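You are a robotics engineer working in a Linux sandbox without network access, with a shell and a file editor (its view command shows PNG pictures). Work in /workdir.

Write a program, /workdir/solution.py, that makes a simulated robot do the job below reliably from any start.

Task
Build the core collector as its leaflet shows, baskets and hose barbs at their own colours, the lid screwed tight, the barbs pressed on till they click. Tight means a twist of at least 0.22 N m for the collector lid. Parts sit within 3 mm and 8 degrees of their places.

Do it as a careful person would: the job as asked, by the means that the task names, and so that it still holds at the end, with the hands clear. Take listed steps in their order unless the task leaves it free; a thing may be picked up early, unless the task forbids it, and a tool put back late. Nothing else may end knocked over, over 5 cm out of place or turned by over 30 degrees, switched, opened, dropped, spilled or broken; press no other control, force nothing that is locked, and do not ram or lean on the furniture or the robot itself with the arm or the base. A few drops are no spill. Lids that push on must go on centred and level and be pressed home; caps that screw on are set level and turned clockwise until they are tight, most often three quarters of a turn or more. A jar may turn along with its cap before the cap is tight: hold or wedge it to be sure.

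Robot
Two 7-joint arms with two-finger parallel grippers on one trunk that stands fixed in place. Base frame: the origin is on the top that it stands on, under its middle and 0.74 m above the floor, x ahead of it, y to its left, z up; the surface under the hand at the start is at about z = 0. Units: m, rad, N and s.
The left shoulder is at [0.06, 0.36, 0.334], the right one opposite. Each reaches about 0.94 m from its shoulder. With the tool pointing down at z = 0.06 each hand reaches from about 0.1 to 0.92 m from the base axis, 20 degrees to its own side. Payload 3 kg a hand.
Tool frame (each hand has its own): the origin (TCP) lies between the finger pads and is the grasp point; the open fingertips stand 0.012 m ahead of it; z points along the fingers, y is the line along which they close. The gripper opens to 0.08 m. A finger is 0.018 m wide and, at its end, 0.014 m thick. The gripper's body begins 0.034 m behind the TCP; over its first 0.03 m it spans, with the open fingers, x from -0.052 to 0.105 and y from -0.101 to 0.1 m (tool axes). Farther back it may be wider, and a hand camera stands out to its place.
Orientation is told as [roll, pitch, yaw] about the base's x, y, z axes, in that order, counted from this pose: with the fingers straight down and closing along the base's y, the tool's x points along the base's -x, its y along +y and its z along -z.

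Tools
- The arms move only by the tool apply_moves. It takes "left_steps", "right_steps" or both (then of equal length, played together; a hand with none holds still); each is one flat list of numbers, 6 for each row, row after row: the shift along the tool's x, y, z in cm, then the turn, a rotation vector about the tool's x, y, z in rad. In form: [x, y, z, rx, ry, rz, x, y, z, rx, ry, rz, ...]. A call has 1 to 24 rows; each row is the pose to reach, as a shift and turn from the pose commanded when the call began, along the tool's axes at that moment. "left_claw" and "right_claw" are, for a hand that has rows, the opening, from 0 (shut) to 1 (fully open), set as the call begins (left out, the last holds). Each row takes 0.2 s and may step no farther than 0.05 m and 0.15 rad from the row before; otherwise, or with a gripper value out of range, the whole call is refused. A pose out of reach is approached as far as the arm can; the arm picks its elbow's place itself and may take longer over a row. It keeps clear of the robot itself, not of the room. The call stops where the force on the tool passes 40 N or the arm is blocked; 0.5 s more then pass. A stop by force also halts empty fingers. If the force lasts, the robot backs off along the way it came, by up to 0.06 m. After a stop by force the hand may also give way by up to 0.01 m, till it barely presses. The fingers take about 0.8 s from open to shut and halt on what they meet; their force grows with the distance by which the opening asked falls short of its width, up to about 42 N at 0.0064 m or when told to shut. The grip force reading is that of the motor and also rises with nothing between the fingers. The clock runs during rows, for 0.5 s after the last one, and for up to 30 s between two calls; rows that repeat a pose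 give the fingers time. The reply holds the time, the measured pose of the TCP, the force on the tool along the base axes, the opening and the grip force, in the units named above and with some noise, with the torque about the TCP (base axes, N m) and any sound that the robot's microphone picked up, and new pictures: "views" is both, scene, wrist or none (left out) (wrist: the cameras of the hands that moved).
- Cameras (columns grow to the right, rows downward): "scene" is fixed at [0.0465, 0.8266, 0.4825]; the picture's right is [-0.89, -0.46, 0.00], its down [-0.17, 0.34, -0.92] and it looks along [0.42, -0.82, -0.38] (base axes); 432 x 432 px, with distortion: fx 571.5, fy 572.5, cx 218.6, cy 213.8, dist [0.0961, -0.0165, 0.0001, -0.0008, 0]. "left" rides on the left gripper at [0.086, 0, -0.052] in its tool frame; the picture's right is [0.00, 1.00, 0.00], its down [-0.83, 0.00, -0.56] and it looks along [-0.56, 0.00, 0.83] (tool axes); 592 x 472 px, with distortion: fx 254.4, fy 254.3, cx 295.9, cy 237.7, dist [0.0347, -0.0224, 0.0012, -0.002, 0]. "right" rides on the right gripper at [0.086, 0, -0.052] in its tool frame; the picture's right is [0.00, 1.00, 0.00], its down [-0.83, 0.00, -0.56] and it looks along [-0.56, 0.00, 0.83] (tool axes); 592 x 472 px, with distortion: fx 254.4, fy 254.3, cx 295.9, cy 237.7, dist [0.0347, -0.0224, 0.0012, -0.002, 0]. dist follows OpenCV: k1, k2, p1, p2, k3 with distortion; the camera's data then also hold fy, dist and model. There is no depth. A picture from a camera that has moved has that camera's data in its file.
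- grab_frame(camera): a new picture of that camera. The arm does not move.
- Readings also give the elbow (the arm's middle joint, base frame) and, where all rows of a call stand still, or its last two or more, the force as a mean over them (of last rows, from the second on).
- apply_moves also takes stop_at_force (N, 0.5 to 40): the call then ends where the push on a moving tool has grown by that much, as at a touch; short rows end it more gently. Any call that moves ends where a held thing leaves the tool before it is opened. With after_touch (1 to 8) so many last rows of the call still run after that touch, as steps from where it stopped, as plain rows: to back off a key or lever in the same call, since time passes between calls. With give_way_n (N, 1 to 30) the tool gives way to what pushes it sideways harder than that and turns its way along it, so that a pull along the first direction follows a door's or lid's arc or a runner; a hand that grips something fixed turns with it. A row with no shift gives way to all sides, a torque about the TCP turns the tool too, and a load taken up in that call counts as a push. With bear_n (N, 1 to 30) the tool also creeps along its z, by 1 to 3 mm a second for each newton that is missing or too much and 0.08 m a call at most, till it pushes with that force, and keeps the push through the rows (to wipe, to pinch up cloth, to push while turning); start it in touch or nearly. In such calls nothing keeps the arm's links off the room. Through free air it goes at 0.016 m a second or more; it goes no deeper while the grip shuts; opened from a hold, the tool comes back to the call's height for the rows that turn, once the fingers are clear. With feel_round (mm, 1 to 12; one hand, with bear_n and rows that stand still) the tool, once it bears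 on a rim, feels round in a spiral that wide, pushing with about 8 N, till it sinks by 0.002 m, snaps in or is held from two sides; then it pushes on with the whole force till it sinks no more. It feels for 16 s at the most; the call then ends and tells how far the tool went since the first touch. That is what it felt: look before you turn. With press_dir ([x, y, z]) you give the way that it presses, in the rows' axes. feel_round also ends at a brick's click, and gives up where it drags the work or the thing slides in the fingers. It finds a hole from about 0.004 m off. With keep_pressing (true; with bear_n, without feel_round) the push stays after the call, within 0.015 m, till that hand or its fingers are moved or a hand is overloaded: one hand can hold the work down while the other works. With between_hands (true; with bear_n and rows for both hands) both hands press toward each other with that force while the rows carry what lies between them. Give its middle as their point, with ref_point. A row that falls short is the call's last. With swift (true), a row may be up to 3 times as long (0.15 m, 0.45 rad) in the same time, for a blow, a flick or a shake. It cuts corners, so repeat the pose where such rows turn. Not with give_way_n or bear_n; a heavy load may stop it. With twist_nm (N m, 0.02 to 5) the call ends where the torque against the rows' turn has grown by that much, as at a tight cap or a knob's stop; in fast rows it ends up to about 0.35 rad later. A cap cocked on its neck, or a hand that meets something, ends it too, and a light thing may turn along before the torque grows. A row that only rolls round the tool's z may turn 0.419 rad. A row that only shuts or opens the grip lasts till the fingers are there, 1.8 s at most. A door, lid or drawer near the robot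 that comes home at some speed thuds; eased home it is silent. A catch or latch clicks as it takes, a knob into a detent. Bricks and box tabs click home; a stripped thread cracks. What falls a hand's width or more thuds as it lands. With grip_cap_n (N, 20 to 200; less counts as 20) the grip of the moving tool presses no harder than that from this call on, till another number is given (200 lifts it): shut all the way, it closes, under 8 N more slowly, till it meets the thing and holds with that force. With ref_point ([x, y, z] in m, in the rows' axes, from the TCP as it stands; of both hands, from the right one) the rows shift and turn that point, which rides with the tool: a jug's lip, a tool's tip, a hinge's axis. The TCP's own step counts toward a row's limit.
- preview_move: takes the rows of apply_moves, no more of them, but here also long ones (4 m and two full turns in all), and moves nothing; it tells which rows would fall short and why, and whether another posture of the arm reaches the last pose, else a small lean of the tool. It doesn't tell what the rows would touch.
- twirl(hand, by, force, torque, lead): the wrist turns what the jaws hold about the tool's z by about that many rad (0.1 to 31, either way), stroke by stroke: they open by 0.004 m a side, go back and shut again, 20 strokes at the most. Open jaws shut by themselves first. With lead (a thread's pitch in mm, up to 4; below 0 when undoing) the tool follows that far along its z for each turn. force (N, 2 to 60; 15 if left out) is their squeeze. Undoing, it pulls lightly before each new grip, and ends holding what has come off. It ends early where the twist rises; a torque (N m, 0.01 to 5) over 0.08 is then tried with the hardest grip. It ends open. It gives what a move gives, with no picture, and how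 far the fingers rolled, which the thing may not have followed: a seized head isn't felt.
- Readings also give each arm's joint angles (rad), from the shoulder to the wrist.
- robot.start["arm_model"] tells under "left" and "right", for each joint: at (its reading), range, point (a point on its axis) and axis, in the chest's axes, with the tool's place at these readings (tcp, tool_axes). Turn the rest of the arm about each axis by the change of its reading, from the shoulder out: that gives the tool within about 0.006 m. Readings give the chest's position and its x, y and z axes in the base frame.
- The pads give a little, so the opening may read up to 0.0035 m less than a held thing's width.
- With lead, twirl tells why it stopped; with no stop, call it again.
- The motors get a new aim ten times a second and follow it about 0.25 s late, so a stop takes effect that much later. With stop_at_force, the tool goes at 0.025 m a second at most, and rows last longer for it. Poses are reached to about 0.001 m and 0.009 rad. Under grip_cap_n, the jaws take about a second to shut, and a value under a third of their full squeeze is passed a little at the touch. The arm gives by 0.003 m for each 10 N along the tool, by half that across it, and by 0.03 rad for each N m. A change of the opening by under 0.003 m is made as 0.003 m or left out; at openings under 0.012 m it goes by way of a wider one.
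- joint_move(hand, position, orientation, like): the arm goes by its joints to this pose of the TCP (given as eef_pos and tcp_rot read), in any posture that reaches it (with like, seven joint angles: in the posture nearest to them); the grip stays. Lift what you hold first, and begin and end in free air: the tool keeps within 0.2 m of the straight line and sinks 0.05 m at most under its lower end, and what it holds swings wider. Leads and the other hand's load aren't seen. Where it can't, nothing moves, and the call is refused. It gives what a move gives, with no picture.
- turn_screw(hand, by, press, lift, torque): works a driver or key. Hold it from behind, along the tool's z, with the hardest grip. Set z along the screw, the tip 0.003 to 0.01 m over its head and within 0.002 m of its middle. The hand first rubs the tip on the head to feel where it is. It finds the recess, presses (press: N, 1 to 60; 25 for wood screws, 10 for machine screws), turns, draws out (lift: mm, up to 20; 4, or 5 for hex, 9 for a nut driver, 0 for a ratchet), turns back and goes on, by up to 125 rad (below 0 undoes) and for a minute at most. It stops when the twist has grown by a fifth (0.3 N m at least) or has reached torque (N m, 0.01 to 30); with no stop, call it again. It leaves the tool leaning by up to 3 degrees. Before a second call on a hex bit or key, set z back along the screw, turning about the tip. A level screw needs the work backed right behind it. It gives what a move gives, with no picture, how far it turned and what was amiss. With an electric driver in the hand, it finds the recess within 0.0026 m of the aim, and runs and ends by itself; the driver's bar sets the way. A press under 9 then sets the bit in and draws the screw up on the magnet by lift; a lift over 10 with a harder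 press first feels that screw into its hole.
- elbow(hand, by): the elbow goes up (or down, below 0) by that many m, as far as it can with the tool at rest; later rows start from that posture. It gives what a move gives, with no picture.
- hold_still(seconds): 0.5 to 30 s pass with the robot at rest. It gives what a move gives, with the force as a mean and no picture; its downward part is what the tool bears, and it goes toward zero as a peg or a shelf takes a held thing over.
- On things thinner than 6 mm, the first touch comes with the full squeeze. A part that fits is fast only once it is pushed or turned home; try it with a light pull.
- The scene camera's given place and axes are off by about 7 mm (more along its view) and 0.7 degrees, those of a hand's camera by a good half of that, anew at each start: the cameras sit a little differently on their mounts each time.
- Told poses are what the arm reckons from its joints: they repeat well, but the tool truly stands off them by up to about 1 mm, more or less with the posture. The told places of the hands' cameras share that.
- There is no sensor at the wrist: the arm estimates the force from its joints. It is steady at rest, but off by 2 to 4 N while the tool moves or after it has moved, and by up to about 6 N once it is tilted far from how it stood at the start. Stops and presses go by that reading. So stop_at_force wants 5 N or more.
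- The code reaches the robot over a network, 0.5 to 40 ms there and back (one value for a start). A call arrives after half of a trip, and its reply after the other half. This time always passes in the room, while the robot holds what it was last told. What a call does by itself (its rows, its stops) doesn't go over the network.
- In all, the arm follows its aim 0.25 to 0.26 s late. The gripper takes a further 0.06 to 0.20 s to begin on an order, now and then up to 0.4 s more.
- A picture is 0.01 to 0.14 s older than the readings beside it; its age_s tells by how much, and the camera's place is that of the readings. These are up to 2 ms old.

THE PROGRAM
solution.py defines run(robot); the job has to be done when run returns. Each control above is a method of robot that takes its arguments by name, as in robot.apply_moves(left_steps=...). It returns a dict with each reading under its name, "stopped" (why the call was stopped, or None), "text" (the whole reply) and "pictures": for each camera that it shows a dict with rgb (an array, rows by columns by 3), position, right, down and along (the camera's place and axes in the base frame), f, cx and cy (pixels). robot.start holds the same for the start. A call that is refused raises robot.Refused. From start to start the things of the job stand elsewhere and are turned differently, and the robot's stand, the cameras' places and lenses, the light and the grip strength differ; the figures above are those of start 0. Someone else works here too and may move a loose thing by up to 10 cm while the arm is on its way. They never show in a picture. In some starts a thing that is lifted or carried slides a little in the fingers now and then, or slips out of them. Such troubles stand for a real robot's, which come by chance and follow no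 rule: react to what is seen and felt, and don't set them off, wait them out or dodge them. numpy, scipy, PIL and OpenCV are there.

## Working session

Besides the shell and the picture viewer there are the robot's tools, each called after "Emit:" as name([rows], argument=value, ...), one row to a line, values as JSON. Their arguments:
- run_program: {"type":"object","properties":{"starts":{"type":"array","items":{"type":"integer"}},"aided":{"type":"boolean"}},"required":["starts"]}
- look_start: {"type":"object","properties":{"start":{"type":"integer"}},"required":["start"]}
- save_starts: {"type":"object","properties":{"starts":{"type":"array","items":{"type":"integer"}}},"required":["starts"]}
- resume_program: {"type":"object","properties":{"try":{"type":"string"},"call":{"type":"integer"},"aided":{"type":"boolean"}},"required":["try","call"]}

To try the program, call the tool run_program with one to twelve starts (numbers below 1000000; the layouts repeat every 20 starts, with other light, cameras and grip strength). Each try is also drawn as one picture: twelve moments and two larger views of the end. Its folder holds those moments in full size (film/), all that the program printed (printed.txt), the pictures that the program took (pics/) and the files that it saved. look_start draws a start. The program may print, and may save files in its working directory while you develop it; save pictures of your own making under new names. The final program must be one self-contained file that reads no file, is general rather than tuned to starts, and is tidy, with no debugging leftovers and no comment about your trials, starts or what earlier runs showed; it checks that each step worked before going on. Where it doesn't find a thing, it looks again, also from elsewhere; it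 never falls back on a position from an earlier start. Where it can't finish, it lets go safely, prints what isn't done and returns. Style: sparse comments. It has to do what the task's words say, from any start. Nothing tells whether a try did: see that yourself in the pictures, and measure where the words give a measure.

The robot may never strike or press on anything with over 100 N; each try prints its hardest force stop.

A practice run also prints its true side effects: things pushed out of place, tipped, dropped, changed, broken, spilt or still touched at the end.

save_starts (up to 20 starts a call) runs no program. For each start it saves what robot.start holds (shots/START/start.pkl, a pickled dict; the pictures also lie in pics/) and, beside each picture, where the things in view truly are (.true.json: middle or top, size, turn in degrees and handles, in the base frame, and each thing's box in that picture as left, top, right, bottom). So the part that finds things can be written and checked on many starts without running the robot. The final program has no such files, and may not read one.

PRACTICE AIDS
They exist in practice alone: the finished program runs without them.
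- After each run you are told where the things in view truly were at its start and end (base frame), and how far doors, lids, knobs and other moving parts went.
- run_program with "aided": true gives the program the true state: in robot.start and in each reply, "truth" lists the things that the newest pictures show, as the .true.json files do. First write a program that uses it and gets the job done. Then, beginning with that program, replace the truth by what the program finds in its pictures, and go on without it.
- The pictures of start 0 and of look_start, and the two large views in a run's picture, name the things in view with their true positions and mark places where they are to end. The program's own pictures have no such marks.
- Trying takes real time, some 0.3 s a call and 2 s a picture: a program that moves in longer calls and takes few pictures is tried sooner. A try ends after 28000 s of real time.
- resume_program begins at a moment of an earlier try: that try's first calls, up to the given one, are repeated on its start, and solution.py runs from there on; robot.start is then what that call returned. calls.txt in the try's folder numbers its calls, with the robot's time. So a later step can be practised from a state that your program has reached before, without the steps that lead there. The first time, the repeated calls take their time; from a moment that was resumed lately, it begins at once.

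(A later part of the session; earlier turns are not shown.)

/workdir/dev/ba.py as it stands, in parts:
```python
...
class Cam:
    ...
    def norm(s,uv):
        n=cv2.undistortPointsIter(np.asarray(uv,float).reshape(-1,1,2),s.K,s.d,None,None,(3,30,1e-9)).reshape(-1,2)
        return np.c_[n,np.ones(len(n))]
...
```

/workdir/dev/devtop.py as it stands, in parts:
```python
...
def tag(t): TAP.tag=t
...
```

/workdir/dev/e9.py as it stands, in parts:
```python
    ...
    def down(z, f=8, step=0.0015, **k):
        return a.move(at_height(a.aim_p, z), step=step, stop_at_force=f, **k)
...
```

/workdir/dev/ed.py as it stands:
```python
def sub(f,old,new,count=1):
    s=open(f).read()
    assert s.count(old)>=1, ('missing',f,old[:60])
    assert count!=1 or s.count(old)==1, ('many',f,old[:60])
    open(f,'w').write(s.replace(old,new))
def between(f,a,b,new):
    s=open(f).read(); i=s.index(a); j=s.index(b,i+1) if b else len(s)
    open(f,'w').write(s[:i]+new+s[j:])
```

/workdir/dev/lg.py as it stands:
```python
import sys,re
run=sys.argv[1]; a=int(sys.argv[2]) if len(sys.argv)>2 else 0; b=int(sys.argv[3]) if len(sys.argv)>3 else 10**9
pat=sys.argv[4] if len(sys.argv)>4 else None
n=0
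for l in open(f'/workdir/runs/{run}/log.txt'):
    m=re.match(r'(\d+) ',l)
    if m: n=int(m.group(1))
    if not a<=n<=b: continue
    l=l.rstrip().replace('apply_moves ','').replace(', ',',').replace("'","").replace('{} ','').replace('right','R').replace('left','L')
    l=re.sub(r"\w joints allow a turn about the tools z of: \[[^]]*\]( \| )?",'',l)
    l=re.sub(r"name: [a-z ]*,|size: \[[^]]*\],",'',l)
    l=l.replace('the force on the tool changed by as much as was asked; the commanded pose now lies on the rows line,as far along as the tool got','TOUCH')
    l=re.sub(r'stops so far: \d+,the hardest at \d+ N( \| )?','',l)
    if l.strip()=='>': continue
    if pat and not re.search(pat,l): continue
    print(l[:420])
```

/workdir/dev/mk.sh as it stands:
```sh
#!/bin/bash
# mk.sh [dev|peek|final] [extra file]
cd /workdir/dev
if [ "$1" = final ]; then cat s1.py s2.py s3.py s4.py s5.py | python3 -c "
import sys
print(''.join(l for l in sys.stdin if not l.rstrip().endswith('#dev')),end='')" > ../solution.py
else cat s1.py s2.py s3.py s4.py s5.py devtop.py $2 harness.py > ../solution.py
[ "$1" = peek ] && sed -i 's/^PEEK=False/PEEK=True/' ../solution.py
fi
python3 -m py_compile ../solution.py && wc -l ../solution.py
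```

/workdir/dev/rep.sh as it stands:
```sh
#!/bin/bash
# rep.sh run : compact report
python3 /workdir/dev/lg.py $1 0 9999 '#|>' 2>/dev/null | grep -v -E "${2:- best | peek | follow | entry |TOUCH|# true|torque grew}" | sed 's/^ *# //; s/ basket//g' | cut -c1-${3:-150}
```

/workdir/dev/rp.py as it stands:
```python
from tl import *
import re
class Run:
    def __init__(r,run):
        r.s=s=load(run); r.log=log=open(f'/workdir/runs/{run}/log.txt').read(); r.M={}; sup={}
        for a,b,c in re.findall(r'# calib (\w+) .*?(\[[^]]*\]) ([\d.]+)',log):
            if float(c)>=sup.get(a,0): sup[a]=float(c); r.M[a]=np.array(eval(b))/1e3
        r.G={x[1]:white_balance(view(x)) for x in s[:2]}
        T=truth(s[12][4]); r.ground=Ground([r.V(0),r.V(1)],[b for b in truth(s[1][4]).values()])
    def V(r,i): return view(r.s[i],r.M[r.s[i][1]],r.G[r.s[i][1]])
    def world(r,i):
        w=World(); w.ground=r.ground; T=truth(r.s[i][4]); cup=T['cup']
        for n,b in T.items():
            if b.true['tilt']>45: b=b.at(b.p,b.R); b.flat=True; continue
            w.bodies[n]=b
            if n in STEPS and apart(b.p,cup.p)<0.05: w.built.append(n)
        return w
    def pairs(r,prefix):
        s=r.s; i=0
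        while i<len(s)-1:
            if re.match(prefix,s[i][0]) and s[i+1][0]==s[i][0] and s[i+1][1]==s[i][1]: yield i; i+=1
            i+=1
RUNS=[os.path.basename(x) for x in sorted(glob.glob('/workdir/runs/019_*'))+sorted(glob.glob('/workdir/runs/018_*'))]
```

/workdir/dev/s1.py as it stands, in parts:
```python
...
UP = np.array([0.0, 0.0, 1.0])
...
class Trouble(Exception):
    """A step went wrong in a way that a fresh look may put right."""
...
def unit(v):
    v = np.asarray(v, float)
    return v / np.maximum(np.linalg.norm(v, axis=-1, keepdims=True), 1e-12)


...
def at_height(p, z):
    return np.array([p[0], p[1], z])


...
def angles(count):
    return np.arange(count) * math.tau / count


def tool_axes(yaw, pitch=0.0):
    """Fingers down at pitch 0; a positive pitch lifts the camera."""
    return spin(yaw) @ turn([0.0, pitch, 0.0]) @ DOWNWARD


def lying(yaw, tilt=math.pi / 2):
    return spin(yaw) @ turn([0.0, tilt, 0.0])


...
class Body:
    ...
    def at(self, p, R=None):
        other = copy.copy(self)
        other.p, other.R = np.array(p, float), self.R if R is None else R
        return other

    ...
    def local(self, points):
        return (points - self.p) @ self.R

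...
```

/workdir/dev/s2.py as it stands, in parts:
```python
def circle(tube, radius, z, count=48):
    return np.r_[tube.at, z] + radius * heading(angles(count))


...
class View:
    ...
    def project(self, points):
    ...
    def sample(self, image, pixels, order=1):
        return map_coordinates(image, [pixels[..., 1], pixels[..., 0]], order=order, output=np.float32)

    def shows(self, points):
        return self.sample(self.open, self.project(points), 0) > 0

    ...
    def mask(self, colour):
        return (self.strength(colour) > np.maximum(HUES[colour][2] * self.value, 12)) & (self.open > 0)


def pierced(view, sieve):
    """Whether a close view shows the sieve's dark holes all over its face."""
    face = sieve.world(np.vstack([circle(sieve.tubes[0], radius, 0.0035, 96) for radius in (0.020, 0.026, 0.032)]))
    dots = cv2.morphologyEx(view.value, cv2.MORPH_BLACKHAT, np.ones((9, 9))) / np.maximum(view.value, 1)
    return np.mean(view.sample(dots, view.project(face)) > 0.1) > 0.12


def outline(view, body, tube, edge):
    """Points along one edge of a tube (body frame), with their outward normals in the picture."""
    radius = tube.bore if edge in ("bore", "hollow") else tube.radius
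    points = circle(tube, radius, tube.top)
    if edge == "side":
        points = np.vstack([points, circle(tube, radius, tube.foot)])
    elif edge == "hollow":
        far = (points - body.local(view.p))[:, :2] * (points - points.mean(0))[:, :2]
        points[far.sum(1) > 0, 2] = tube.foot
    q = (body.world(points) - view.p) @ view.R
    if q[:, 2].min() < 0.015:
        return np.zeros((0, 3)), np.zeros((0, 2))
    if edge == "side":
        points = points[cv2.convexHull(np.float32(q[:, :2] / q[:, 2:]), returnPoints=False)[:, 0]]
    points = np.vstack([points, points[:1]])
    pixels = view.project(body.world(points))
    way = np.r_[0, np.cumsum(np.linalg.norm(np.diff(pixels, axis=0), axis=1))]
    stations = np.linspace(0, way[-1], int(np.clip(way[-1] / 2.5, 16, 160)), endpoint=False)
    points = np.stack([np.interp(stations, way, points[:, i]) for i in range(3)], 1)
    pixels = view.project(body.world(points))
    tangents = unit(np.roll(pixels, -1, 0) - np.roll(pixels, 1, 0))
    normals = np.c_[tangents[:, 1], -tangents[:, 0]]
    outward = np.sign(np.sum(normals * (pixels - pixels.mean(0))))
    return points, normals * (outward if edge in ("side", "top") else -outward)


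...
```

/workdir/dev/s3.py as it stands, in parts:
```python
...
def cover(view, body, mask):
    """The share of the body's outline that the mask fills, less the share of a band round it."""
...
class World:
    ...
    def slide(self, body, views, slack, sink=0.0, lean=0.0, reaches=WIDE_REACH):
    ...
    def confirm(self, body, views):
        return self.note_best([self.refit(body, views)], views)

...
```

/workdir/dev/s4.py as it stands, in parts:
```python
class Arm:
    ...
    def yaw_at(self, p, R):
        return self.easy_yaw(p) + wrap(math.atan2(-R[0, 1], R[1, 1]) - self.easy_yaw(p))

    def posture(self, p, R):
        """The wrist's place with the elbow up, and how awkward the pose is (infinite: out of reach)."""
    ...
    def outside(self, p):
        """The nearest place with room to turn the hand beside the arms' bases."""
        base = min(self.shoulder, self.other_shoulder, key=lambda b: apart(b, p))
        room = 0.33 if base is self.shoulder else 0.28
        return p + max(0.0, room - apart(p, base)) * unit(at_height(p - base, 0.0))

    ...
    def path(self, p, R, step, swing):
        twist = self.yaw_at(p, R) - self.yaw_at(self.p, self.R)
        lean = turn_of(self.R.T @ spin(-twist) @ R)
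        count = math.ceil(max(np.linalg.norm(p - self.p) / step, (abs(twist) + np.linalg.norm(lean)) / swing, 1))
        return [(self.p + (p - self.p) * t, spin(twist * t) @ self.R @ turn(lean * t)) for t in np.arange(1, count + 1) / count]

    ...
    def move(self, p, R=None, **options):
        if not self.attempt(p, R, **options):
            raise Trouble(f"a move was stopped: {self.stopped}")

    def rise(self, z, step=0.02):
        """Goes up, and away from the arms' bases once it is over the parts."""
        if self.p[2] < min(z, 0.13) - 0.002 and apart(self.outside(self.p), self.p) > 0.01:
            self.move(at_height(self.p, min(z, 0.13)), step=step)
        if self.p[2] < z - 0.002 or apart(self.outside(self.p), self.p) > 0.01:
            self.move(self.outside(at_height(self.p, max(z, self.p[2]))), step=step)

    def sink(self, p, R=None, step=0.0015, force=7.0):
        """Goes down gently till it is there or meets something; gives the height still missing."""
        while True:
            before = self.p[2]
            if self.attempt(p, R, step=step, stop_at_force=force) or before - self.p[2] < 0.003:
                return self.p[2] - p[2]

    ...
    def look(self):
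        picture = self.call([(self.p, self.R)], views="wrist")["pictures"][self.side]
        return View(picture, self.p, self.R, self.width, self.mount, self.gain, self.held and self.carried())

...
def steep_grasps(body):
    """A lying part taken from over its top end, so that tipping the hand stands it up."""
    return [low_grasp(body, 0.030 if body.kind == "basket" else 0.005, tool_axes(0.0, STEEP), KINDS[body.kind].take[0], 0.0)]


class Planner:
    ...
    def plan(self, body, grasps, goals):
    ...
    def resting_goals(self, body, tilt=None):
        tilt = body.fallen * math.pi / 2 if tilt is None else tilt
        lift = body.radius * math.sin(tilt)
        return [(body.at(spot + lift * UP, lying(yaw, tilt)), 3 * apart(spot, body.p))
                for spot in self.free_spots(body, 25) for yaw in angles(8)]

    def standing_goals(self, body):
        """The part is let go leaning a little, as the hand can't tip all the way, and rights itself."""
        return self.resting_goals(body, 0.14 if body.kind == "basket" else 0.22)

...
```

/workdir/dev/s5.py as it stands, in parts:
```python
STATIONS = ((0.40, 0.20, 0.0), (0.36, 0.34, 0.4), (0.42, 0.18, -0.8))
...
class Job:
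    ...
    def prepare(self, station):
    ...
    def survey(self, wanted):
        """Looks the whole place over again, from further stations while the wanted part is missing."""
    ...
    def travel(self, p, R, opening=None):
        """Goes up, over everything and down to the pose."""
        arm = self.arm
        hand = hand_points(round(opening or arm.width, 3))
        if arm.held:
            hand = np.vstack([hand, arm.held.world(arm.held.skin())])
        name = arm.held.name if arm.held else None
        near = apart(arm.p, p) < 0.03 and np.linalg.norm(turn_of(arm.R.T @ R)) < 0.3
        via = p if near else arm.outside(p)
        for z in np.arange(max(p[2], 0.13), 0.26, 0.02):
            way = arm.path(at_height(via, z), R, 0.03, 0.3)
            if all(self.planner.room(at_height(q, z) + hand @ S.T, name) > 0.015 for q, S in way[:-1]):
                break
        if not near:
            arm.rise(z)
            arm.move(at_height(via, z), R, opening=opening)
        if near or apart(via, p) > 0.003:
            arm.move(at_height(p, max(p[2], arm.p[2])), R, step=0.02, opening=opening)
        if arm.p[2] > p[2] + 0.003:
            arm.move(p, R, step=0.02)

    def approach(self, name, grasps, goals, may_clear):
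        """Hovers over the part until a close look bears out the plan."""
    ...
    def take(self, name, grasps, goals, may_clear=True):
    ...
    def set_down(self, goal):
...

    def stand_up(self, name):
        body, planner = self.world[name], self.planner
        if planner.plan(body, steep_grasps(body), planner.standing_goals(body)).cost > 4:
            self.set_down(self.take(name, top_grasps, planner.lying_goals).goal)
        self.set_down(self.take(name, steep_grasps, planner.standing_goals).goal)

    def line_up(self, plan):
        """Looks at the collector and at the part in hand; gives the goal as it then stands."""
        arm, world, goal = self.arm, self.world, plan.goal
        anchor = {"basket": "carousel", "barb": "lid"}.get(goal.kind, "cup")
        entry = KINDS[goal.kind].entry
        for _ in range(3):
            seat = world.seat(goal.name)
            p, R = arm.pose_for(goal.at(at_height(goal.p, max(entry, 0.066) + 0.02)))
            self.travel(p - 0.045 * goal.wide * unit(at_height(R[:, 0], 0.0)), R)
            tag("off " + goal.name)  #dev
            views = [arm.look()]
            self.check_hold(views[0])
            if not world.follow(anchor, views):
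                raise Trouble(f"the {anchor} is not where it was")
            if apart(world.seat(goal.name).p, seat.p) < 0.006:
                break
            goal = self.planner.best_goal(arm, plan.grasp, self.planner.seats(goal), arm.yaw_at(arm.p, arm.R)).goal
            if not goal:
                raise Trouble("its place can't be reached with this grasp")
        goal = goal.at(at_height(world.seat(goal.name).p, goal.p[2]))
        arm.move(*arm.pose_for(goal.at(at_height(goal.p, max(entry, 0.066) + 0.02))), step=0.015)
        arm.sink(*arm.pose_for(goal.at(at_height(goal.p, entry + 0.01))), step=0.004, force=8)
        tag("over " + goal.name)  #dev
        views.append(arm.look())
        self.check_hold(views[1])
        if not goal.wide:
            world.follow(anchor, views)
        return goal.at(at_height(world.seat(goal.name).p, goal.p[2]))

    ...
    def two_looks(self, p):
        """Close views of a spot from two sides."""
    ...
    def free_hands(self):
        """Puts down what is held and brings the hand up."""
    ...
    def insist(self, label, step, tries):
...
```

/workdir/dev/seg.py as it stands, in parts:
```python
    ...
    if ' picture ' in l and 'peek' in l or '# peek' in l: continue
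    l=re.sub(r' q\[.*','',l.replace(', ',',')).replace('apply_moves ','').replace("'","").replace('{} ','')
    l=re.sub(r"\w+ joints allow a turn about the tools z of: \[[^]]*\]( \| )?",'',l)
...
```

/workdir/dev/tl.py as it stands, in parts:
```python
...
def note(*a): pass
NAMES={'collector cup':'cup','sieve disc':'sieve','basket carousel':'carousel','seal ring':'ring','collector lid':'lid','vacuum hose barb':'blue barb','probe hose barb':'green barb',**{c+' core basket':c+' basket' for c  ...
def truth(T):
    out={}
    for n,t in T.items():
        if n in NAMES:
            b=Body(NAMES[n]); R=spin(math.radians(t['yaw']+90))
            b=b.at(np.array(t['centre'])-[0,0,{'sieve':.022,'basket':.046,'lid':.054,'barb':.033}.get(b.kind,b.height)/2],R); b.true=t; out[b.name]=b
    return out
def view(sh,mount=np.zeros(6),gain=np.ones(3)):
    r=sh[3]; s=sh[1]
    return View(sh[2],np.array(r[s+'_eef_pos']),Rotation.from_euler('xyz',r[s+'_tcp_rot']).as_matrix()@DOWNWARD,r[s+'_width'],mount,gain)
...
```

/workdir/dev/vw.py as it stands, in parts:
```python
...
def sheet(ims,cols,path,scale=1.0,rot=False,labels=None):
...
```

Emit:
run_program(starts=[1,5], aided=true)

```text
start 1: the program ran to its end; ended at 491 s after 276 calls; force stops 0; side effects: none; picture: runs/022_start1/film.png
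truly, at the start (base frame, m): sieve disc middle [0.242, 0.153, 0.019], turned 157.0 degrees; basket carousel middle [0.407, 0.237, 0.02], turned -82.0 degrees; red core basket middle [0.39, -0.02, 0.031], turned -90.0 degrees; orange core basket middle [0.422, 0.107, 0.031], turned 47.0 degrees; yellow core basket middle [0.433, -0.114, 0.031], turned -132.0 degrees; green core basket middle [0.39, 0.06, 0.031], turned -90.0 degrees; blue core basket middle [0.39, -0.06, 0.031], turned -90.0 degrees; purple core basket middle [0.39, 0.02, 0.031], turned -90.0 degrees; seal ring middle [0.265, -0.205, 0.012], turned -90.0 degrees; collector lid middle [0.425, -0.205, 0.035], turned -90.0 degrees; vacuum hose barb middle [0.45, 0.03, 0.025], turned -90.0 degrees; probe hose barb middle [0.45, -0.03, 0.025], turned -90.0 degrees; yellow sorting bin middle [0.6, 0.395, 0.028], turned -90.0 degrees; core collector leaflet middle [0.62, 0.0, 0.133], turned -90.0 degrees; grey sorting bin middle [0.6, -0.395, 0.028], turned -90.0 degrees; blue sorting bin middle [0.6, 0.55, 0.028], turned -90.0 degrees
truly, at the end (base frame, m): sieve disc middle [0.242, 0.153, 0.019], turned 157.0 degrees; basket carousel middle [0.407, 0.237, 0.02], turned -82.0 degrees; red core basket middle [0.39, -0.02, 0.031], turned -90.0 degrees; orange core basket middle [0.422, 0.107, 0.031], turned 47.0 degrees; yellow core basket middle [0.213, -0.095, 0.017], turned 45.0 degrees; green core basket middle [0.39, 0.06, 0.031], turned -90.0 degrees; blue core basket middle [0.45, 0.156, 0.031], turned -105.0 degrees; purple core basket middle [0.33, 0.101, 0.031], turned 61.0 degrees; seal ring middle [0.265, -0.205, 0.012], turned -90.0 degrees; collector lid middle [0.425, -0.205, 0.035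], turned -90.0 degrees; vacuum hose barb middle [0.45, 0.03, 0.025], turned -90.0 degrees; probe hose barb middle [0.45, -0.03, 0.025], turned -90.0 degrees; core collector board middle [0.345, 0.0, 0.009], turned -90.0 degrees; collector cup middle [0.27, 0.0, 0.038], turned -90.0 degrees; core collector leaflet middle [0.62, 0.0, 0.133], turned -90.0 degrees; grey sorting bin middle [0.6, -0.395, 0.028], turned -90.0 degrees

start 5: the program ran to its end; ended at 410 s after 232 calls; force stops 0; side effects: none; picture: runs/022_start5/film.png
truly, at the start (base frame, m): sieve disc middle [0.238, 0.277, 0.019], turned 31.0 degrees; basket carousel middle [0.392, 0.252, 0.02], turned -87.0 degrees; red core basket middle [0.39, 0.03, 0.031], turned -90.0 degrees; orange core basket middle [0.328, 0.161, 0.031], turned -102.0 degrees; yellow core basket middle [0.341, -0.069, 0.031], turned -178.0 degrees; green core basket middle [0.39, 0.11, 0.031], turned -90.0 degrees; blue core basket middle [0.303, -0.042, 0.031], turned -86.0 degrees; purple core basket middle [0.39, 0.07, 0.031], turned -90.0 degrees; seal ring middle [0.265, -0.155, 0.012], turned -90.0 degrees; collector lid middle [0.418, -0.175, 0.035], turned 100.0 degrees; vacuum hose barb middle [0.435, 0.109, 0.017], turned 163.0 degrees; probe hose barb middle [0.442, -0.007, 0.017], turned -34.0 degrees; core collector leaflet middle [0.62, 0.05, 0.133], turned -90.0 degrees; yellow sorting bin middle [0.6, 0.445, 0.028], turned -90.0 degrees; grey sorting bin middle [0.6, -0.345, 0.028], turned -90.0 degrees; core collector board middle [0.345, 0.05, 0.009], turned -90.0 degrees
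truly, at the end (base frame, m): sieve disc middle [0.238, 0.277, 0.019], turned 31.0 degrees; basket carousel middle [0.392, 0.252, 0.02], turned -86.0 degrees; red core basket middle [0.39, 0.03, 0.031], turned -90.0 degrees; orange core basket middle [0.328, 0.161, 0.031], turned -102.0 degrees; yellow core basket middle [0.27, 0.161, 0.017], turned -22.0 degrees; green core basket middle [0.39, 0.11, 0.031], turned -90.0 degrees; blue core basket middle [0.319, -0.042, 0.017], turned 6.0 degrees; purple core basket middle [0.207, -0.051, 0.017], turned -160.0 degrees; seal ring middle [0.265, -0.155, 0.012], turned -90.0 degrees; collector lid middle [0.418, -0.175, 0.035], turned 100.0 degrees; vacuum hose barb middle [0.435, 0.107, 0.016], turned -107.0 degrees; probe hose barb middle [0.441, -0.009, 0.016], turned -123.0 degrees; collector cup middle [0.27, 0.05, 0.038], turned -90.0 degrees; core collector board middle [0.345, 0.05, 0.009], turned -90.0 degrees; core collector leaflet middle [0.62, 0.05, 0.133], turned -90.0 degrees; grey sorting bin middle [0.6, -0.345, 0.028], turned -90.0 degrees
```

```bash
cd /workdir/dev && for r in 022_start1 022_start5; do echo $r; ./rep.sh $r ' best | peek | follow | entry |TOUCH|calib' 200 | cut -c1-260; grep -E "picture.*(fell|stood)" ../runs/$r/log.txt | awk '{printf "%s:%s_%s ",$3,$5,$6}'; echo; done
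```

```text
022_start1
plan yellow(433.0,-115.2,8.0 t0 |e -0.0,-1.2,0.0 T0) R 0.8 [0.0,0.0,45.0] 0.03 goal [450.0,-80.0,8.0]
true {centre: [0.449,-0.072,0.017],yaw: -178.0,tilt: 90,foot_top_z: [0.005,0.029]}
found yellow(449.7,-96.0,16.4 t90 |e -0.3,-1.1,-0.6 T90)
plan blue(390.0,-61.2,8.0 t0 |e -0.0,-1.2,0.0 T0) L 0.8 [0.0,0.0,45.0] 0.03 goal [330.0,-110.0,8.0]
true {centre: [0.327,-0.117,0.017],yaw: -16.0,tilt: 90,foot_top_z: [0.006,0.027]}
found blue(322.1,-140.3,16.4 t90 |e 0.9,-1.0,-0.6 T90)
plan purple(390.3,19.0,8.0 t0 |e 0.3,-1.0,0.0 T0) R 0.9 [0.0,0.0,45.0] 0.03 goal [330.0,100.0,8.0]
true {centre: [0.333,0.109,0.017],yaw: -15.0,tilt: 90,foot_top_z: [0.006,0.027]}
found purple(327.7,86.8,16.4 t90 |e 1.1,-0.1,-0.6 T90)
plan yellow(449.8,-95.5,16.4 t90 |e -0.2,-0.5,-0.6 T90) L 7.4 [-4.9,0.0,23.0] 0.03 goal [231.9,-88.8,16.4]
plan yellow(231.9,-88.5,16.4 t90 |e 0.3,0.1,0.4 T90) L 4.3 [-7.4,0.0,39.4] 0.03 goal [210.0,-110.0,9.2]
      > L hand out of reach,approached as far as the arm can: row 22 (row 22: the arm would meet the other arm; short by 0.0 m and 0.07 rad) | 
TROUBLE a pose is out of reach
found yellow(230.9,-87.4,16.4 t90 |e -0.7,1.2,0.4 T90) {centre: [0.24,-0.11,0.016],yaw: 21.0,tilt: 90,foot_top_z: [0.004,0.028]}
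plan blue(320.0,-139.4,16.4 t90 |e -0.3,-0.4,-0.6 T90) R 11.2 [-6.8,0.0,24.7] 0.03 goal [310.8,202.1,16.4]
plan blue(310.8,202.2,16.4 t90 |e -0.7,1.0,0.4 T90) L 5.4 [-7.4,0.0,39.4] 0.03 goal [450.0,160.0,9.2]
found blue(451.0,154.3,8.0 t0 |e 1.0,-1.7,0.0 T180) {centre: [0.45,0.156,0.031],yaw: -105.0,tilt: 180,foot_top_z: [0.008,0.054]}
plan purple(327.0,87.0,16.4 t90 |e 0.8,-0.1,-0.6 T90) R 9.6 [-7.2,0.6,23.0] 0.03 goal [310.8,202.1,16.4]
plan purple(311.0,202.1,16.4 t90 |e 0.5,-0.2,0.4 T90) L 5.7 [-7.4,0.0,39.4] 0.03 goal [330.0,100.0,9.2]
found purple(330.5,100.0,8.0 t0 |e 0.5,-1.0,-0.0 T0) {centre: [0.33,0.101,0.031],yaw: 61.0,tilt: 0,foot_top_z: [0.008,0.054]}
12:fell_yellow 13:fell_yellow 14:fell_yellow 15:fell_yellow 16:fell_yellow 19:fell_blue 20:fell_blue 21:fell_blue 22:fell_blue 23:fell_blue 26:fell_purple 27:fell_purple 28:fell_purple 29:fell_purple 30:fell_purple 35:stood_yellow 36:stood_yellow 43:stood_blue 44:stood_blue 51:stood_purple 52:stood_purple 
022_start5
plan yellow(340.0,-68.3,8.0 t0 |e -1.0,0.7,0.0 T0) R 0.9 [0.0,0.0,45.0] 0.03 goal [330.0,-80.0,8.0]
true {centre: [0.328,-0.072,0.017],yaw: -153.0,tilt: 90,foot_top_z: [0.005,0.028]}
found yellow(315.8,-50.8,16.4 t90 |e -1.5,0.9,-0.6 T90)
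plan blue(302.0,-41.5,8.0 t0 |e -1.0,0.5,0.0 T0) L 0.9 [0.0,0.0,45.0] 0.03 goal [240.0,-50.0,8.0]
true {centre: [0.243,-0.058,0.017],yaw: -166.0,tilt: 90,foot_top_z: [0.006,0.027]}
found blue(247.7,-80.4,16.4 t90 |e -1.3,-0.2,-0.6 T90)
plan purple(388.0,70.7,8.0 t0 |e -2.0,0.7,-0.0 T0) R 0.8 [0.0,0.0,45.0] 0.03 goal [450.0,40.0,8.0]
true {centre: [0.45,0.049,0.017],yaw: -178.0,tilt: 90,foot_top_z: [0.008,0.026]}
found purple(450.2,26.1,16.4 t90 |e -1.4,0.1,-0.6 T90)
plan yellow(316.9,-50.1,16.4 t90 |e -0.7,1.4,-0.6 T90) R 10.0 [-7.2,0.6,23.0] 0.03 goal [261.5,138.9,16.4]
plan yellow(261.9,138.9,16.4 t90 |e 0.5,-0.7,-0.6 T90) R 5.4 [-7.4,0.0,39.4] 0.03 goal [270.0,160.0,9.2]
      > R hand out of reach,approached as far as the arm can: row 16 (row 16: the arm would meet the other arm; short by 0.0 m and 0.07 rad) | 
TROUBLE a pose is out of reach
found yellow(276.4,183.0,16.4 t90 |e -0.8,0.2,-0.6 T90) {centre: [0.27,0.161,0.017],yaw: -22.0,tilt: 90,foot_top_z: [0.006,0.027]}
plan blue(248.0,-79.2,16.4 t90 |e -0.8,1.1,-0.6 T90) L 7.3 [-7.2,-0.6,23.0] 0.03 goal [202.2,-28.6,16.4]
TROUBLE the fingers did not close on it
found blue(315.8,-18.8,16.4 t90 |e -1.0,0.3,-0.6 T90) {centre: [0.319,-0.042,0.017],yaw: 6.0,tilt: 90,foot_top_z: [0.005,0.028]}
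plan purple(450.5,26.5,16.4 t90 |e -1.1,0.5,-0.6 T90) L 8.5 [-6.8,-0.0,24.7] 0.03 goal [202.2,-28.6,16.4]
plan purple(202.9,-28.2,16.4 t90 |e 3.8,1.2,-0.6 T90) L 2.5 [-7.4,0.0,39.4] 0.03 goal [270.0,-170.0,9.2]
      > L hand out of reach,approached as far as the arm can: row 3 (row 3: the arm would meet the other arm; short by 0.001 m and 0.122 rad) | 
TROUBLE a pose is out of reach
found purple(199.2,-29.6,16.4 t90 |e -0.3,-0.3,-0.6 T90) {centre: [0.207,-0.051,0.017],yaw: -160.0,tilt: 90,foot_top_z: [0.006,0.027]}
12:fell_yellow 13:fell_yellow 14:fell_yellow 15:fell_yellow 16:fell_yellow 19:fell_blue 20:fell_blue 21:fell_blue 22:fell_blue 23:fell_blue 26:fell_purple 27:fell_purple 28:fell_purple 29:fell_purple 30:fell_purple 35:stood_yellow 36:stood_yellow 41:stood_blue 42:stood_blue 47:stood_purple 48:stood_purple 
```

```bash
cd /workdir/dev && cat > t16.py <<'EOF'
from rp import *
r=Run(sys.argv[1]); ims=[]; lab=[]
for i in map(int,sys.argv[2].split(',')):
    v=r.V(i); n=r.s[i][0].split(' ',1)[1]; t=[t for k,t in r.s[i][4].items() if NAMES.get(k)==n][0]
    u=v.project(np.array(t['centre'])); h=int(0.036*254/np.linalg.norm(np.array(t['centre'])-v.p))
    im=cv2.getRectSubPix(bgr(r.s[i][2]),(2*h,2*h),tuple(map(float,u)))
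    ims.append(cv2.resize(im,(330,330),interpolation=cv2.INTER_CUBIC)); lab.append(f"{i} T{t['tilt']} Y{t['yaw']}")
sheet(ims,int(sys.argv[3]),'/workdir/v/a.png',rot=True,labels=lab)
EOF
python3 t16.py 022_start1 12,13,14,19,20,21,26,27,28,43,44,51 4
```

```text
(no output)
```

View /workdir/v/a.png

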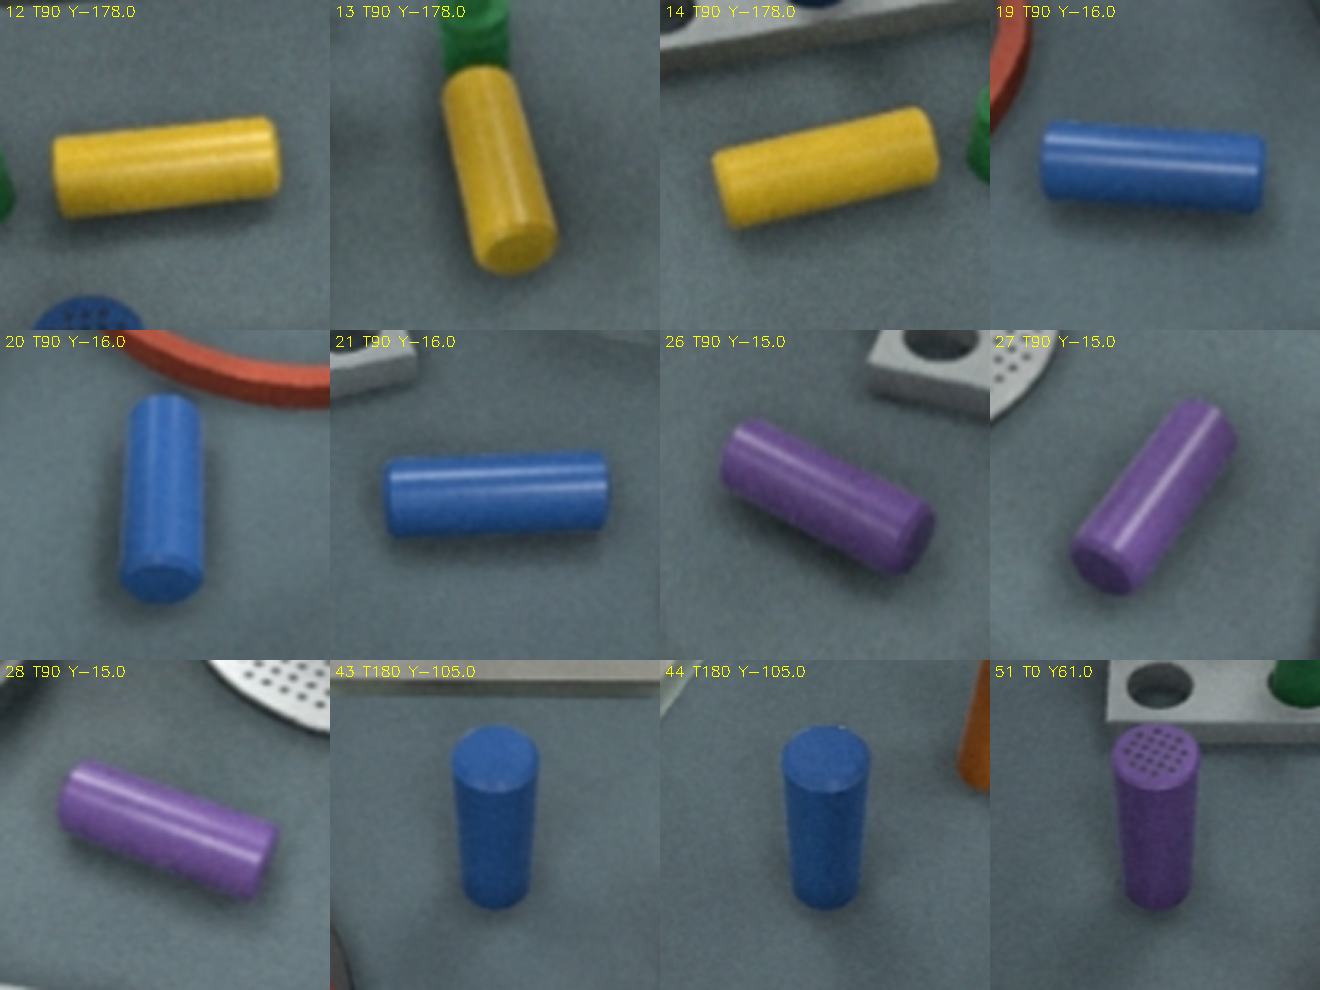

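```bash
cd /workdir/dev && for r in 022_start1 022_start5; do grep -B3 -E "out of reach,? ?approached" ../runs/$r/log.txt | grep -E "apply_moves|>" | sed 's/apply_moves //; s/ F\[.* q/ q/' | cut -c1-220; echo; done; python3 seg.py 022_start5 "plan blue basket\(248" TROUBLE
```

```text
155 t265.9 left rows6 {} p[0.2397, -0.1096, 0.1507] r[-0.005, 0.003, 1.941] q[-0.0, 0.5, 1.2, 2.4, -0.7, 0.7, -2.7]
      > left joints allow a turn about the tool's z of: [1.222, -5.061]
156 t270.8 left rows24 {'left_claw': 0.375} p[0.2436, -0.1207, 0.15] r[-0.002, 0.601, -2.255] q[0.7, 0.5, 0.7, 2.0, -0.8, 1.3, -0.4]
      > left hand out of reach, approached as far as the arm can: row 22 (row 22: the arm would meet the other arm; short by 0.0 m and 0.07 rad) | left joints allow a turn about the tool's z of: [0.175, -2.618]

154 t269.9 right rows6 {} p[0.2689, 0.1601, 0.1499] r[0.082, 0.0, -1.957] q[0.2, 0.6, 1.0, 2.1, -0.8, 0.9, -2.6]
      > right joints allow a turn about the tool's z of: [5.061, -1.222]
155 t273.6 right rows24 {'right_claw': 0.375} p[0.2724, 0.1676, 0.1495] r[0.043, 0.436, 2.831] q[0.6, 0.5, 0.7, 2.1, -0.9, 1.0, -0.9]
      > right hand out of reach, approached as far as the arm can: row 16 (row 16: the arm would meet the other arm; short by 0.0 m and 0.07 rad) | right joints allow a turn about the tool's z of: [3.142, -2.793]
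217 t384.8 left rows24 {'left_claw': 0.375} p[0.215, -0.061, 0.1499] r[0.002, 0.567, -2.145] q[0.4, 0.4, 1.0, 2.2, -0.7, 1.3, -0.3]
      > left joints allow a turn about the tool's z of: [3.665, -2.443]
218 t385.9 left rows10 {'left_claw': 0.375} p[0.2146, -0.0624, 0.1497] r[0.001, 0.627, -1.986] q[0.5, 0.5, 0.9, 2.2, -0.7, 1.4, -0.2]
      > left hand out of reach, approached as far as the arm can: row 3 (row 3: the arm would meet the other arm; short by 0.001 m and 0.122 rad) | left joints allow a turn about the tool's z of: [2.618, -1.571]

# plan blue(248.0,-79.2,16.4 t90 |e -0.8,1.1,-0.6 T90) left 7.3 [-7.2,-0.6,23.0] 0.03 goal [202.2,-28.6,16.4]
170 R rows3 p[276.4,182.3,200.1] r[0.0,0.0,1.199] F[0.0,-0.6,-0.1] M[0.02,-0.09,-0.07] w0.0365 g0.0
171 R rows15 p[439.3,-420.3,319.9] r[0.005,0.003,-0.204] F[0.7,1.3,-1.2] M[-0.16,-0.04,-0.03] w0.0365 g0.1
172 R rows7 p[330.2,-700.0,322.5] r[-0.007,-0.005,-0.897] F[0.2,0.3,-0.9] M[-0.1,-0.09,-0.07] w0.0365 g0.1
173 L rows13 {claw: 0.375} p[241.6,-56.5,162.7] r[-0.082,0.002,-1.323] F[0.2,0.6,-0.7] M[-0.08,0.06,-0.13] w0.0297 g0.1
174 L rows1 {v} p[241.9,-56.3,162.9] r[-0.082,0.002,-1.322] F[0.1,0.4,-0.7] M[-0.07,0.06,-0.14] w0.0297 g0.1
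174 picture 37 left near blue
175 L rows4 p[242.4,-56.9,98.1] r[-0.082,0.005,-1.314] F[0.6,0.8,0.8] M[-0.01,0.19,-0.05] w0.0297 g0.1
176 L rows1 {v} p[242.7,-56.7,98.3] r[-0.082,0.004,-1.312] F[0.6,0.9,0.5] M[-0.01,0.18,-0.04] w0.0297 g0.1
176 picture 38 left near blue
# best blue(248.8,-80.1,16.4 t90 |e -0.4,0.1,-0.6 T90) 0.95
# best blue(248.4,-80.2,16.4 t90 |e -0.5,0.0,-0.6 T90) 0.93
177 L rows1 p[243.3,-58.4,98.5] r[-0.08,-0.004,-1.312] F[0.6,0.3,1.0] M[0.05,0.21,-0.07] w0.0297 g0.0
178 L rows17 {f8} p[243.0,-57.8,33.5] r[-0.08,-0.005,-1.312] F[-1.0,-0.1,1.7] M[-0.03,0.06,-0.15] w0.0297 g0.0
179 L rows5 {f7.0} p[242.8,-57.7,23.9] r[-0.082,0.005,-1.304] F[0.8,-0.9,-0.5] M[0.23,0.18,-0.17] w0.0297 g0.1
180 L rows2 {claw: 0.0} p[242.7,-57.7,23.9] r[-0.082,0.005,-1.304] F[0.5,-0.7,-0.5] M[0.21,0.16,-0.17] w0.0 g31.9
# TROUBLE the fingers did not close on it
```

```bash
cd /workdir/dev && cat > t17.py <<'EOF'
from rp import *
def dots(view, body, z):
    face = body.world(np.vstack([circle(body.tubes[0], radius, z, 24) for radius in (0.001, 0.002, 0.003, 0.004, 0.005)]))
    dark = cv2.morphologyEx(view.value, cv2.MORPH_BLACKHAT, np.ones((5, 5))) / np.maximum(view.value, 1)
    x=view.sample(dark, view.project(face))
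    return np.percentile(x,85), np.linalg.norm(face.mean(0)-view.p), view.shows(face).mean(), unit(view.p-face.mean(0))@body.R[:,2]
for run in ['022_start1','022_start5']:
    r=Run(run)
    for i,x in enumerate(r.s):
        if not re.match('fell|stood|near',x[0]): continue
        n=x[0].split(' ',1)[1]; T=truth(x[4])[n]; v=r.V(i); w=r.world(i)
        if 45<T.true['tilt']<135:
            c=np.array(T.true['centre']); T=max([T.at(c-lying(a)[:,2]*T.height/2,lying(a)) for a in angles(24)],key=lambda g:cover(v,g,v.mask(g.colour)))
        b=w.slide(T,[v],0.003).body
        up=(v.p-b.middle)@b.R[:,2]>0
        d=dots(v,b,0.046 if up else 0.0)
        if abs(d[3])>0.4 and d[1]<0.2: print(run[-2:],i,x[0],r.s[i][4][[k for k in NAMES if NAMES[k]==n][0]]['tilt'],np.array(d))
rows=[]
for run in RUNS:
    r=Run(run); o=[]
    for i in r.pairs('near .* basket'):
        n=r.s[i][0][5:]; v=r.V(i+1); T=truth(r.s[i+1][4])[n]
        o.append(dots(v,r.world(i+1).slide(T,[v],0.002).body,0.046))
    o=np.array(o)
    if len(o): print(run,o[:,0],o[:,1].mean().round(3))
EOF
timeout 550 python3 t17.py
```

```text
t1 10 near yellow basket 0 [0.09 0.18 1.   0.87]
t1 11 near yellow basket 0 [0.19 0.13 1.   0.72]
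t1 13 fell yellow basket 90 [0.01 0.17 1.   0.56]
t1 17 near blue basket 0 [0.06 0.18 1.   0.87]
t1 18 near blue basket 0 [0.13 0.13 1.   0.71]
t1 20 fell blue basket 90 [0.01 0.17 1.   0.57]
t1 24 near purple basket 0 [0.05 0.18 1.   0.87]
t1 25 near purple basket 0 [0.1  0.13 1.   0.72]
t1 27 fell purple basket 90 [0.04 0.17 1.   0.48]
t1 32 near yellow basket 90 [0.15 0.14 1.   0.48]
t1 43 stood blue basket 180 [0.01 0.13 1.   0.75]
t1 44 stood blue basket 180 [0.02 0.13 1.   0.74]
t1 46 near purple basket 90 [ 0.05  0.14  1.   -0.48]
t1 51 stood purple basket 0 [0.13 0.13 1.   0.73]
t1 52 stood purple basket 0 [0.13 0.13 1.   0.74]
t5 10 near yellow basket 0 [0.07 0.18 1.   0.87]
t5 11 near yellow basket 0 [0.18 0.13 1.   0.72]
t5 13 fell yellow basket 90 [ 0.01  0.17  1.   -0.5 ]
t5 17 near blue basket 0 [0.04 0.18 1.   0.89]
t5 18 near blue basket 0 [0.13 0.13 1.   0.75]
t5 20 fell blue basket 90 [0.05 0.16 1.   0.44]
t5 24 near purple basket 0 [0.04 0.18 1.   0.87]
t5 25 near purple basket 0 [0.08 0.13 1.   0.72]
t5 27 fell purple basket 90 [ 0.04  0.17  1.   -0.58]
t5 32 near yellow basket 90 [ 0.01  0.14  1.   -0.48]
t5 38 near blue basket 90 [0.   0.15 1.   0.41]
t5 42 stood blue basket 90 [ 0.07  0.16  1.   -0.5 ]
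t5 43 near purple basket 90 [0.1  0.18 1.   0.41]
t5 44 near purple basket 90 [0.2  0.12 1.   0.59]
t5 48 stood purple basket 90 [0.   0.16 1.   0.53]
019_start1 [0.21 0.14 0.08 0.19 0.11 0.13] 0.131
019_start12 [0.13 0.1  0.13 0.14 0.06 0.14] 0.136
019_start13 [0.21 0.15 0.06 0.11 0.09 0.08] 0.127
019_start14 [0.32 0.24 0.15 0.3  0.15 0.19] 0.11
019_start15 [0.21 0.17 0.1  0.22 0.13 0.2 ] 0.13
019_start16 [0.23 0.16 0.09 0.12 0.13 0.14 0.15] 0.13
019_start17 [0.27 0.17 0.22 0.25 0.12 0.26] 0.124
019_start19 [0.14 0.1  0.07 0.13 0.06 0.13] 0.123
019_start2 [0.24 0.16 0.14 0.21 0.11 0.24 0.19 0.14 0.21] 0.126
019_start4 [0.2  0.18 0.11 0.23 0.15 0.14] 0.122
019_start5 [0.17 0.13 0.09 0.15 0.09 0.15] 0.129
019_start9 [0.36 0.32 0.33 0.18 0.15 0.16] 0.123
018_start0 [0.21 0.15 0.1  0.16 0.1  0.11] 0.125
018_start4 [0.2  0.18 0.11 0.24 0.11 0.16] 0.122
018_start7 [0.41 0.27 0.14 0.15 0.17 0.18] 0.125
```

```bash
cd /workdir/dev && python3 - <<'EOF'
from ed import *
between('s2.py','def pierced','def outline','''def pierced(view, body):
    """Whether a close view shows dark holes all over the sieve's face, or over a basket's nearer end."""
    if body.kind == "sieve":
        radii, z, size, depth = (0.020, 0.026, 0.032), 0.0035, 9, 0.1
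    else:
        radii, z, size, depth = (0.0015, 0.003, 0.0045), body.height * (body.local(view.p)[2] > 0), 5, 0.04
    face = body.world(np.vstack([circle(body.tubes[0], radius, z, 96) for radius in radii]))
    dots = cv2.morphologyEx(view.value, cv2.MORPH_BLACKHAT, np.ones((size, size))) / np.maximum(view.value, 1)
    note("pierced", body, np.percentile(view.sample(dots, view.project(face)), 88))  #dev
    return np.mean(view.sample(dots, view.project(face)) > depth) > 0.12


''')
between('s5.py','    def stand_up','    def line_up','''    def tell_ends(self, name):
        """Looks at one end of a lying basket, to learn which is its pierced top."""
        grasp = self.approach(name, top_grasps, lambda body: [(body, 0.0)], True).grasp
        body = self.world[name]
        self.arm.sink(body.world(grasp.p) + 0.015 * UP, step=0.004, force=8)
        tag("end " + name)  #dev
        view = self.arm.look()
        if not self.world.confirm(body, [view]):
            raise Trouble("it is not where it was")
        body = self.world[name]
        if pierced(view, body) != (body.local(view.p)[2] > 0):
            self.world.bodies[name] = body.at(body.world(body.height * UP), lying(body.pointing + math.pi))

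    def stand_up(self, name):
        world, planner, basket = self.world, self.planner, name.endswith("basket")
        if basket:
            self.tell_ends(name)
        if planner.plan(world[name], steep_grasps(world[name]), planner.standing_goals(world[name])).cost > 4:
            self.set_down(self.take(name, top_grasps, planner.lying_goals).goal)
        self.set_down(self.take(name, steep_grasps, planner.standing_goals).goal)
        if basket:
            tag("stood " + name)  #dev
            views = self.two_looks(at_height(world[name].p, 0.095))
            if not world.confirm(world[name], views):
                raise Trouble("it did not stay standing")
            if not any(pierced(view, world[name]) for view in views):
                self.set_down(self.take(name, top_grasps, lambda body: planner.resting_goals(body, 1.3)).goal)
                raise Trouble("it stood on its top")

''')
sub('s5.py','''        via = p if near else arm.outside(p)
''','''        via = p if near else arm.outside(p)
        if not near:
            arm.rise(0.13)
            # A leaning hand that swings round may meet an arm's base; then it turns with the fingers down.
            if any(arm.posture(*pose)[1] == math.inf for pose in arm.path(at_height(via, 0.15), R, 0.03, 0.3)[:-1]):
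                note("detour")  #dev
                arm.rise(0.2)
                arm.move(arm.p, tool_axes(arm.yaw_at(arm.p, arm.R)))
                arm.move(at_height(via, 0.2), tool_axes(arm.yaw_at(p, R)))
''')
EOF
cat > e13.py <<'EOF'
def run(robot):
    job=Job(robot); job.prepare(STATIONS[0]); w=job.world
    for k,name in enumerate(("red basket","blue basket","purple basket","green basket")):
        try:
            job.set_down(job.take(name, top_grasps, lambda body: job.planner.resting_goals(body, 1.3)).goal)
        except Trouble as t:
            note('TROUBLE',t); job.free_hands()
        def step(count):
            job.survey(name); note('found',w[name])
            if k%2 and w[name].fallen:
                b=w[name]; w.bodies[name]=b.at(b.world(b.height*UP),lying(b.pointing+math.pi))
            if w[name].fallen: job.stand_up(name)
            note('result',w[name])
        job.insist(name,step,4)
EOF
./mk.sh peek e13.py
```

```text
1543 ../solution.py
```

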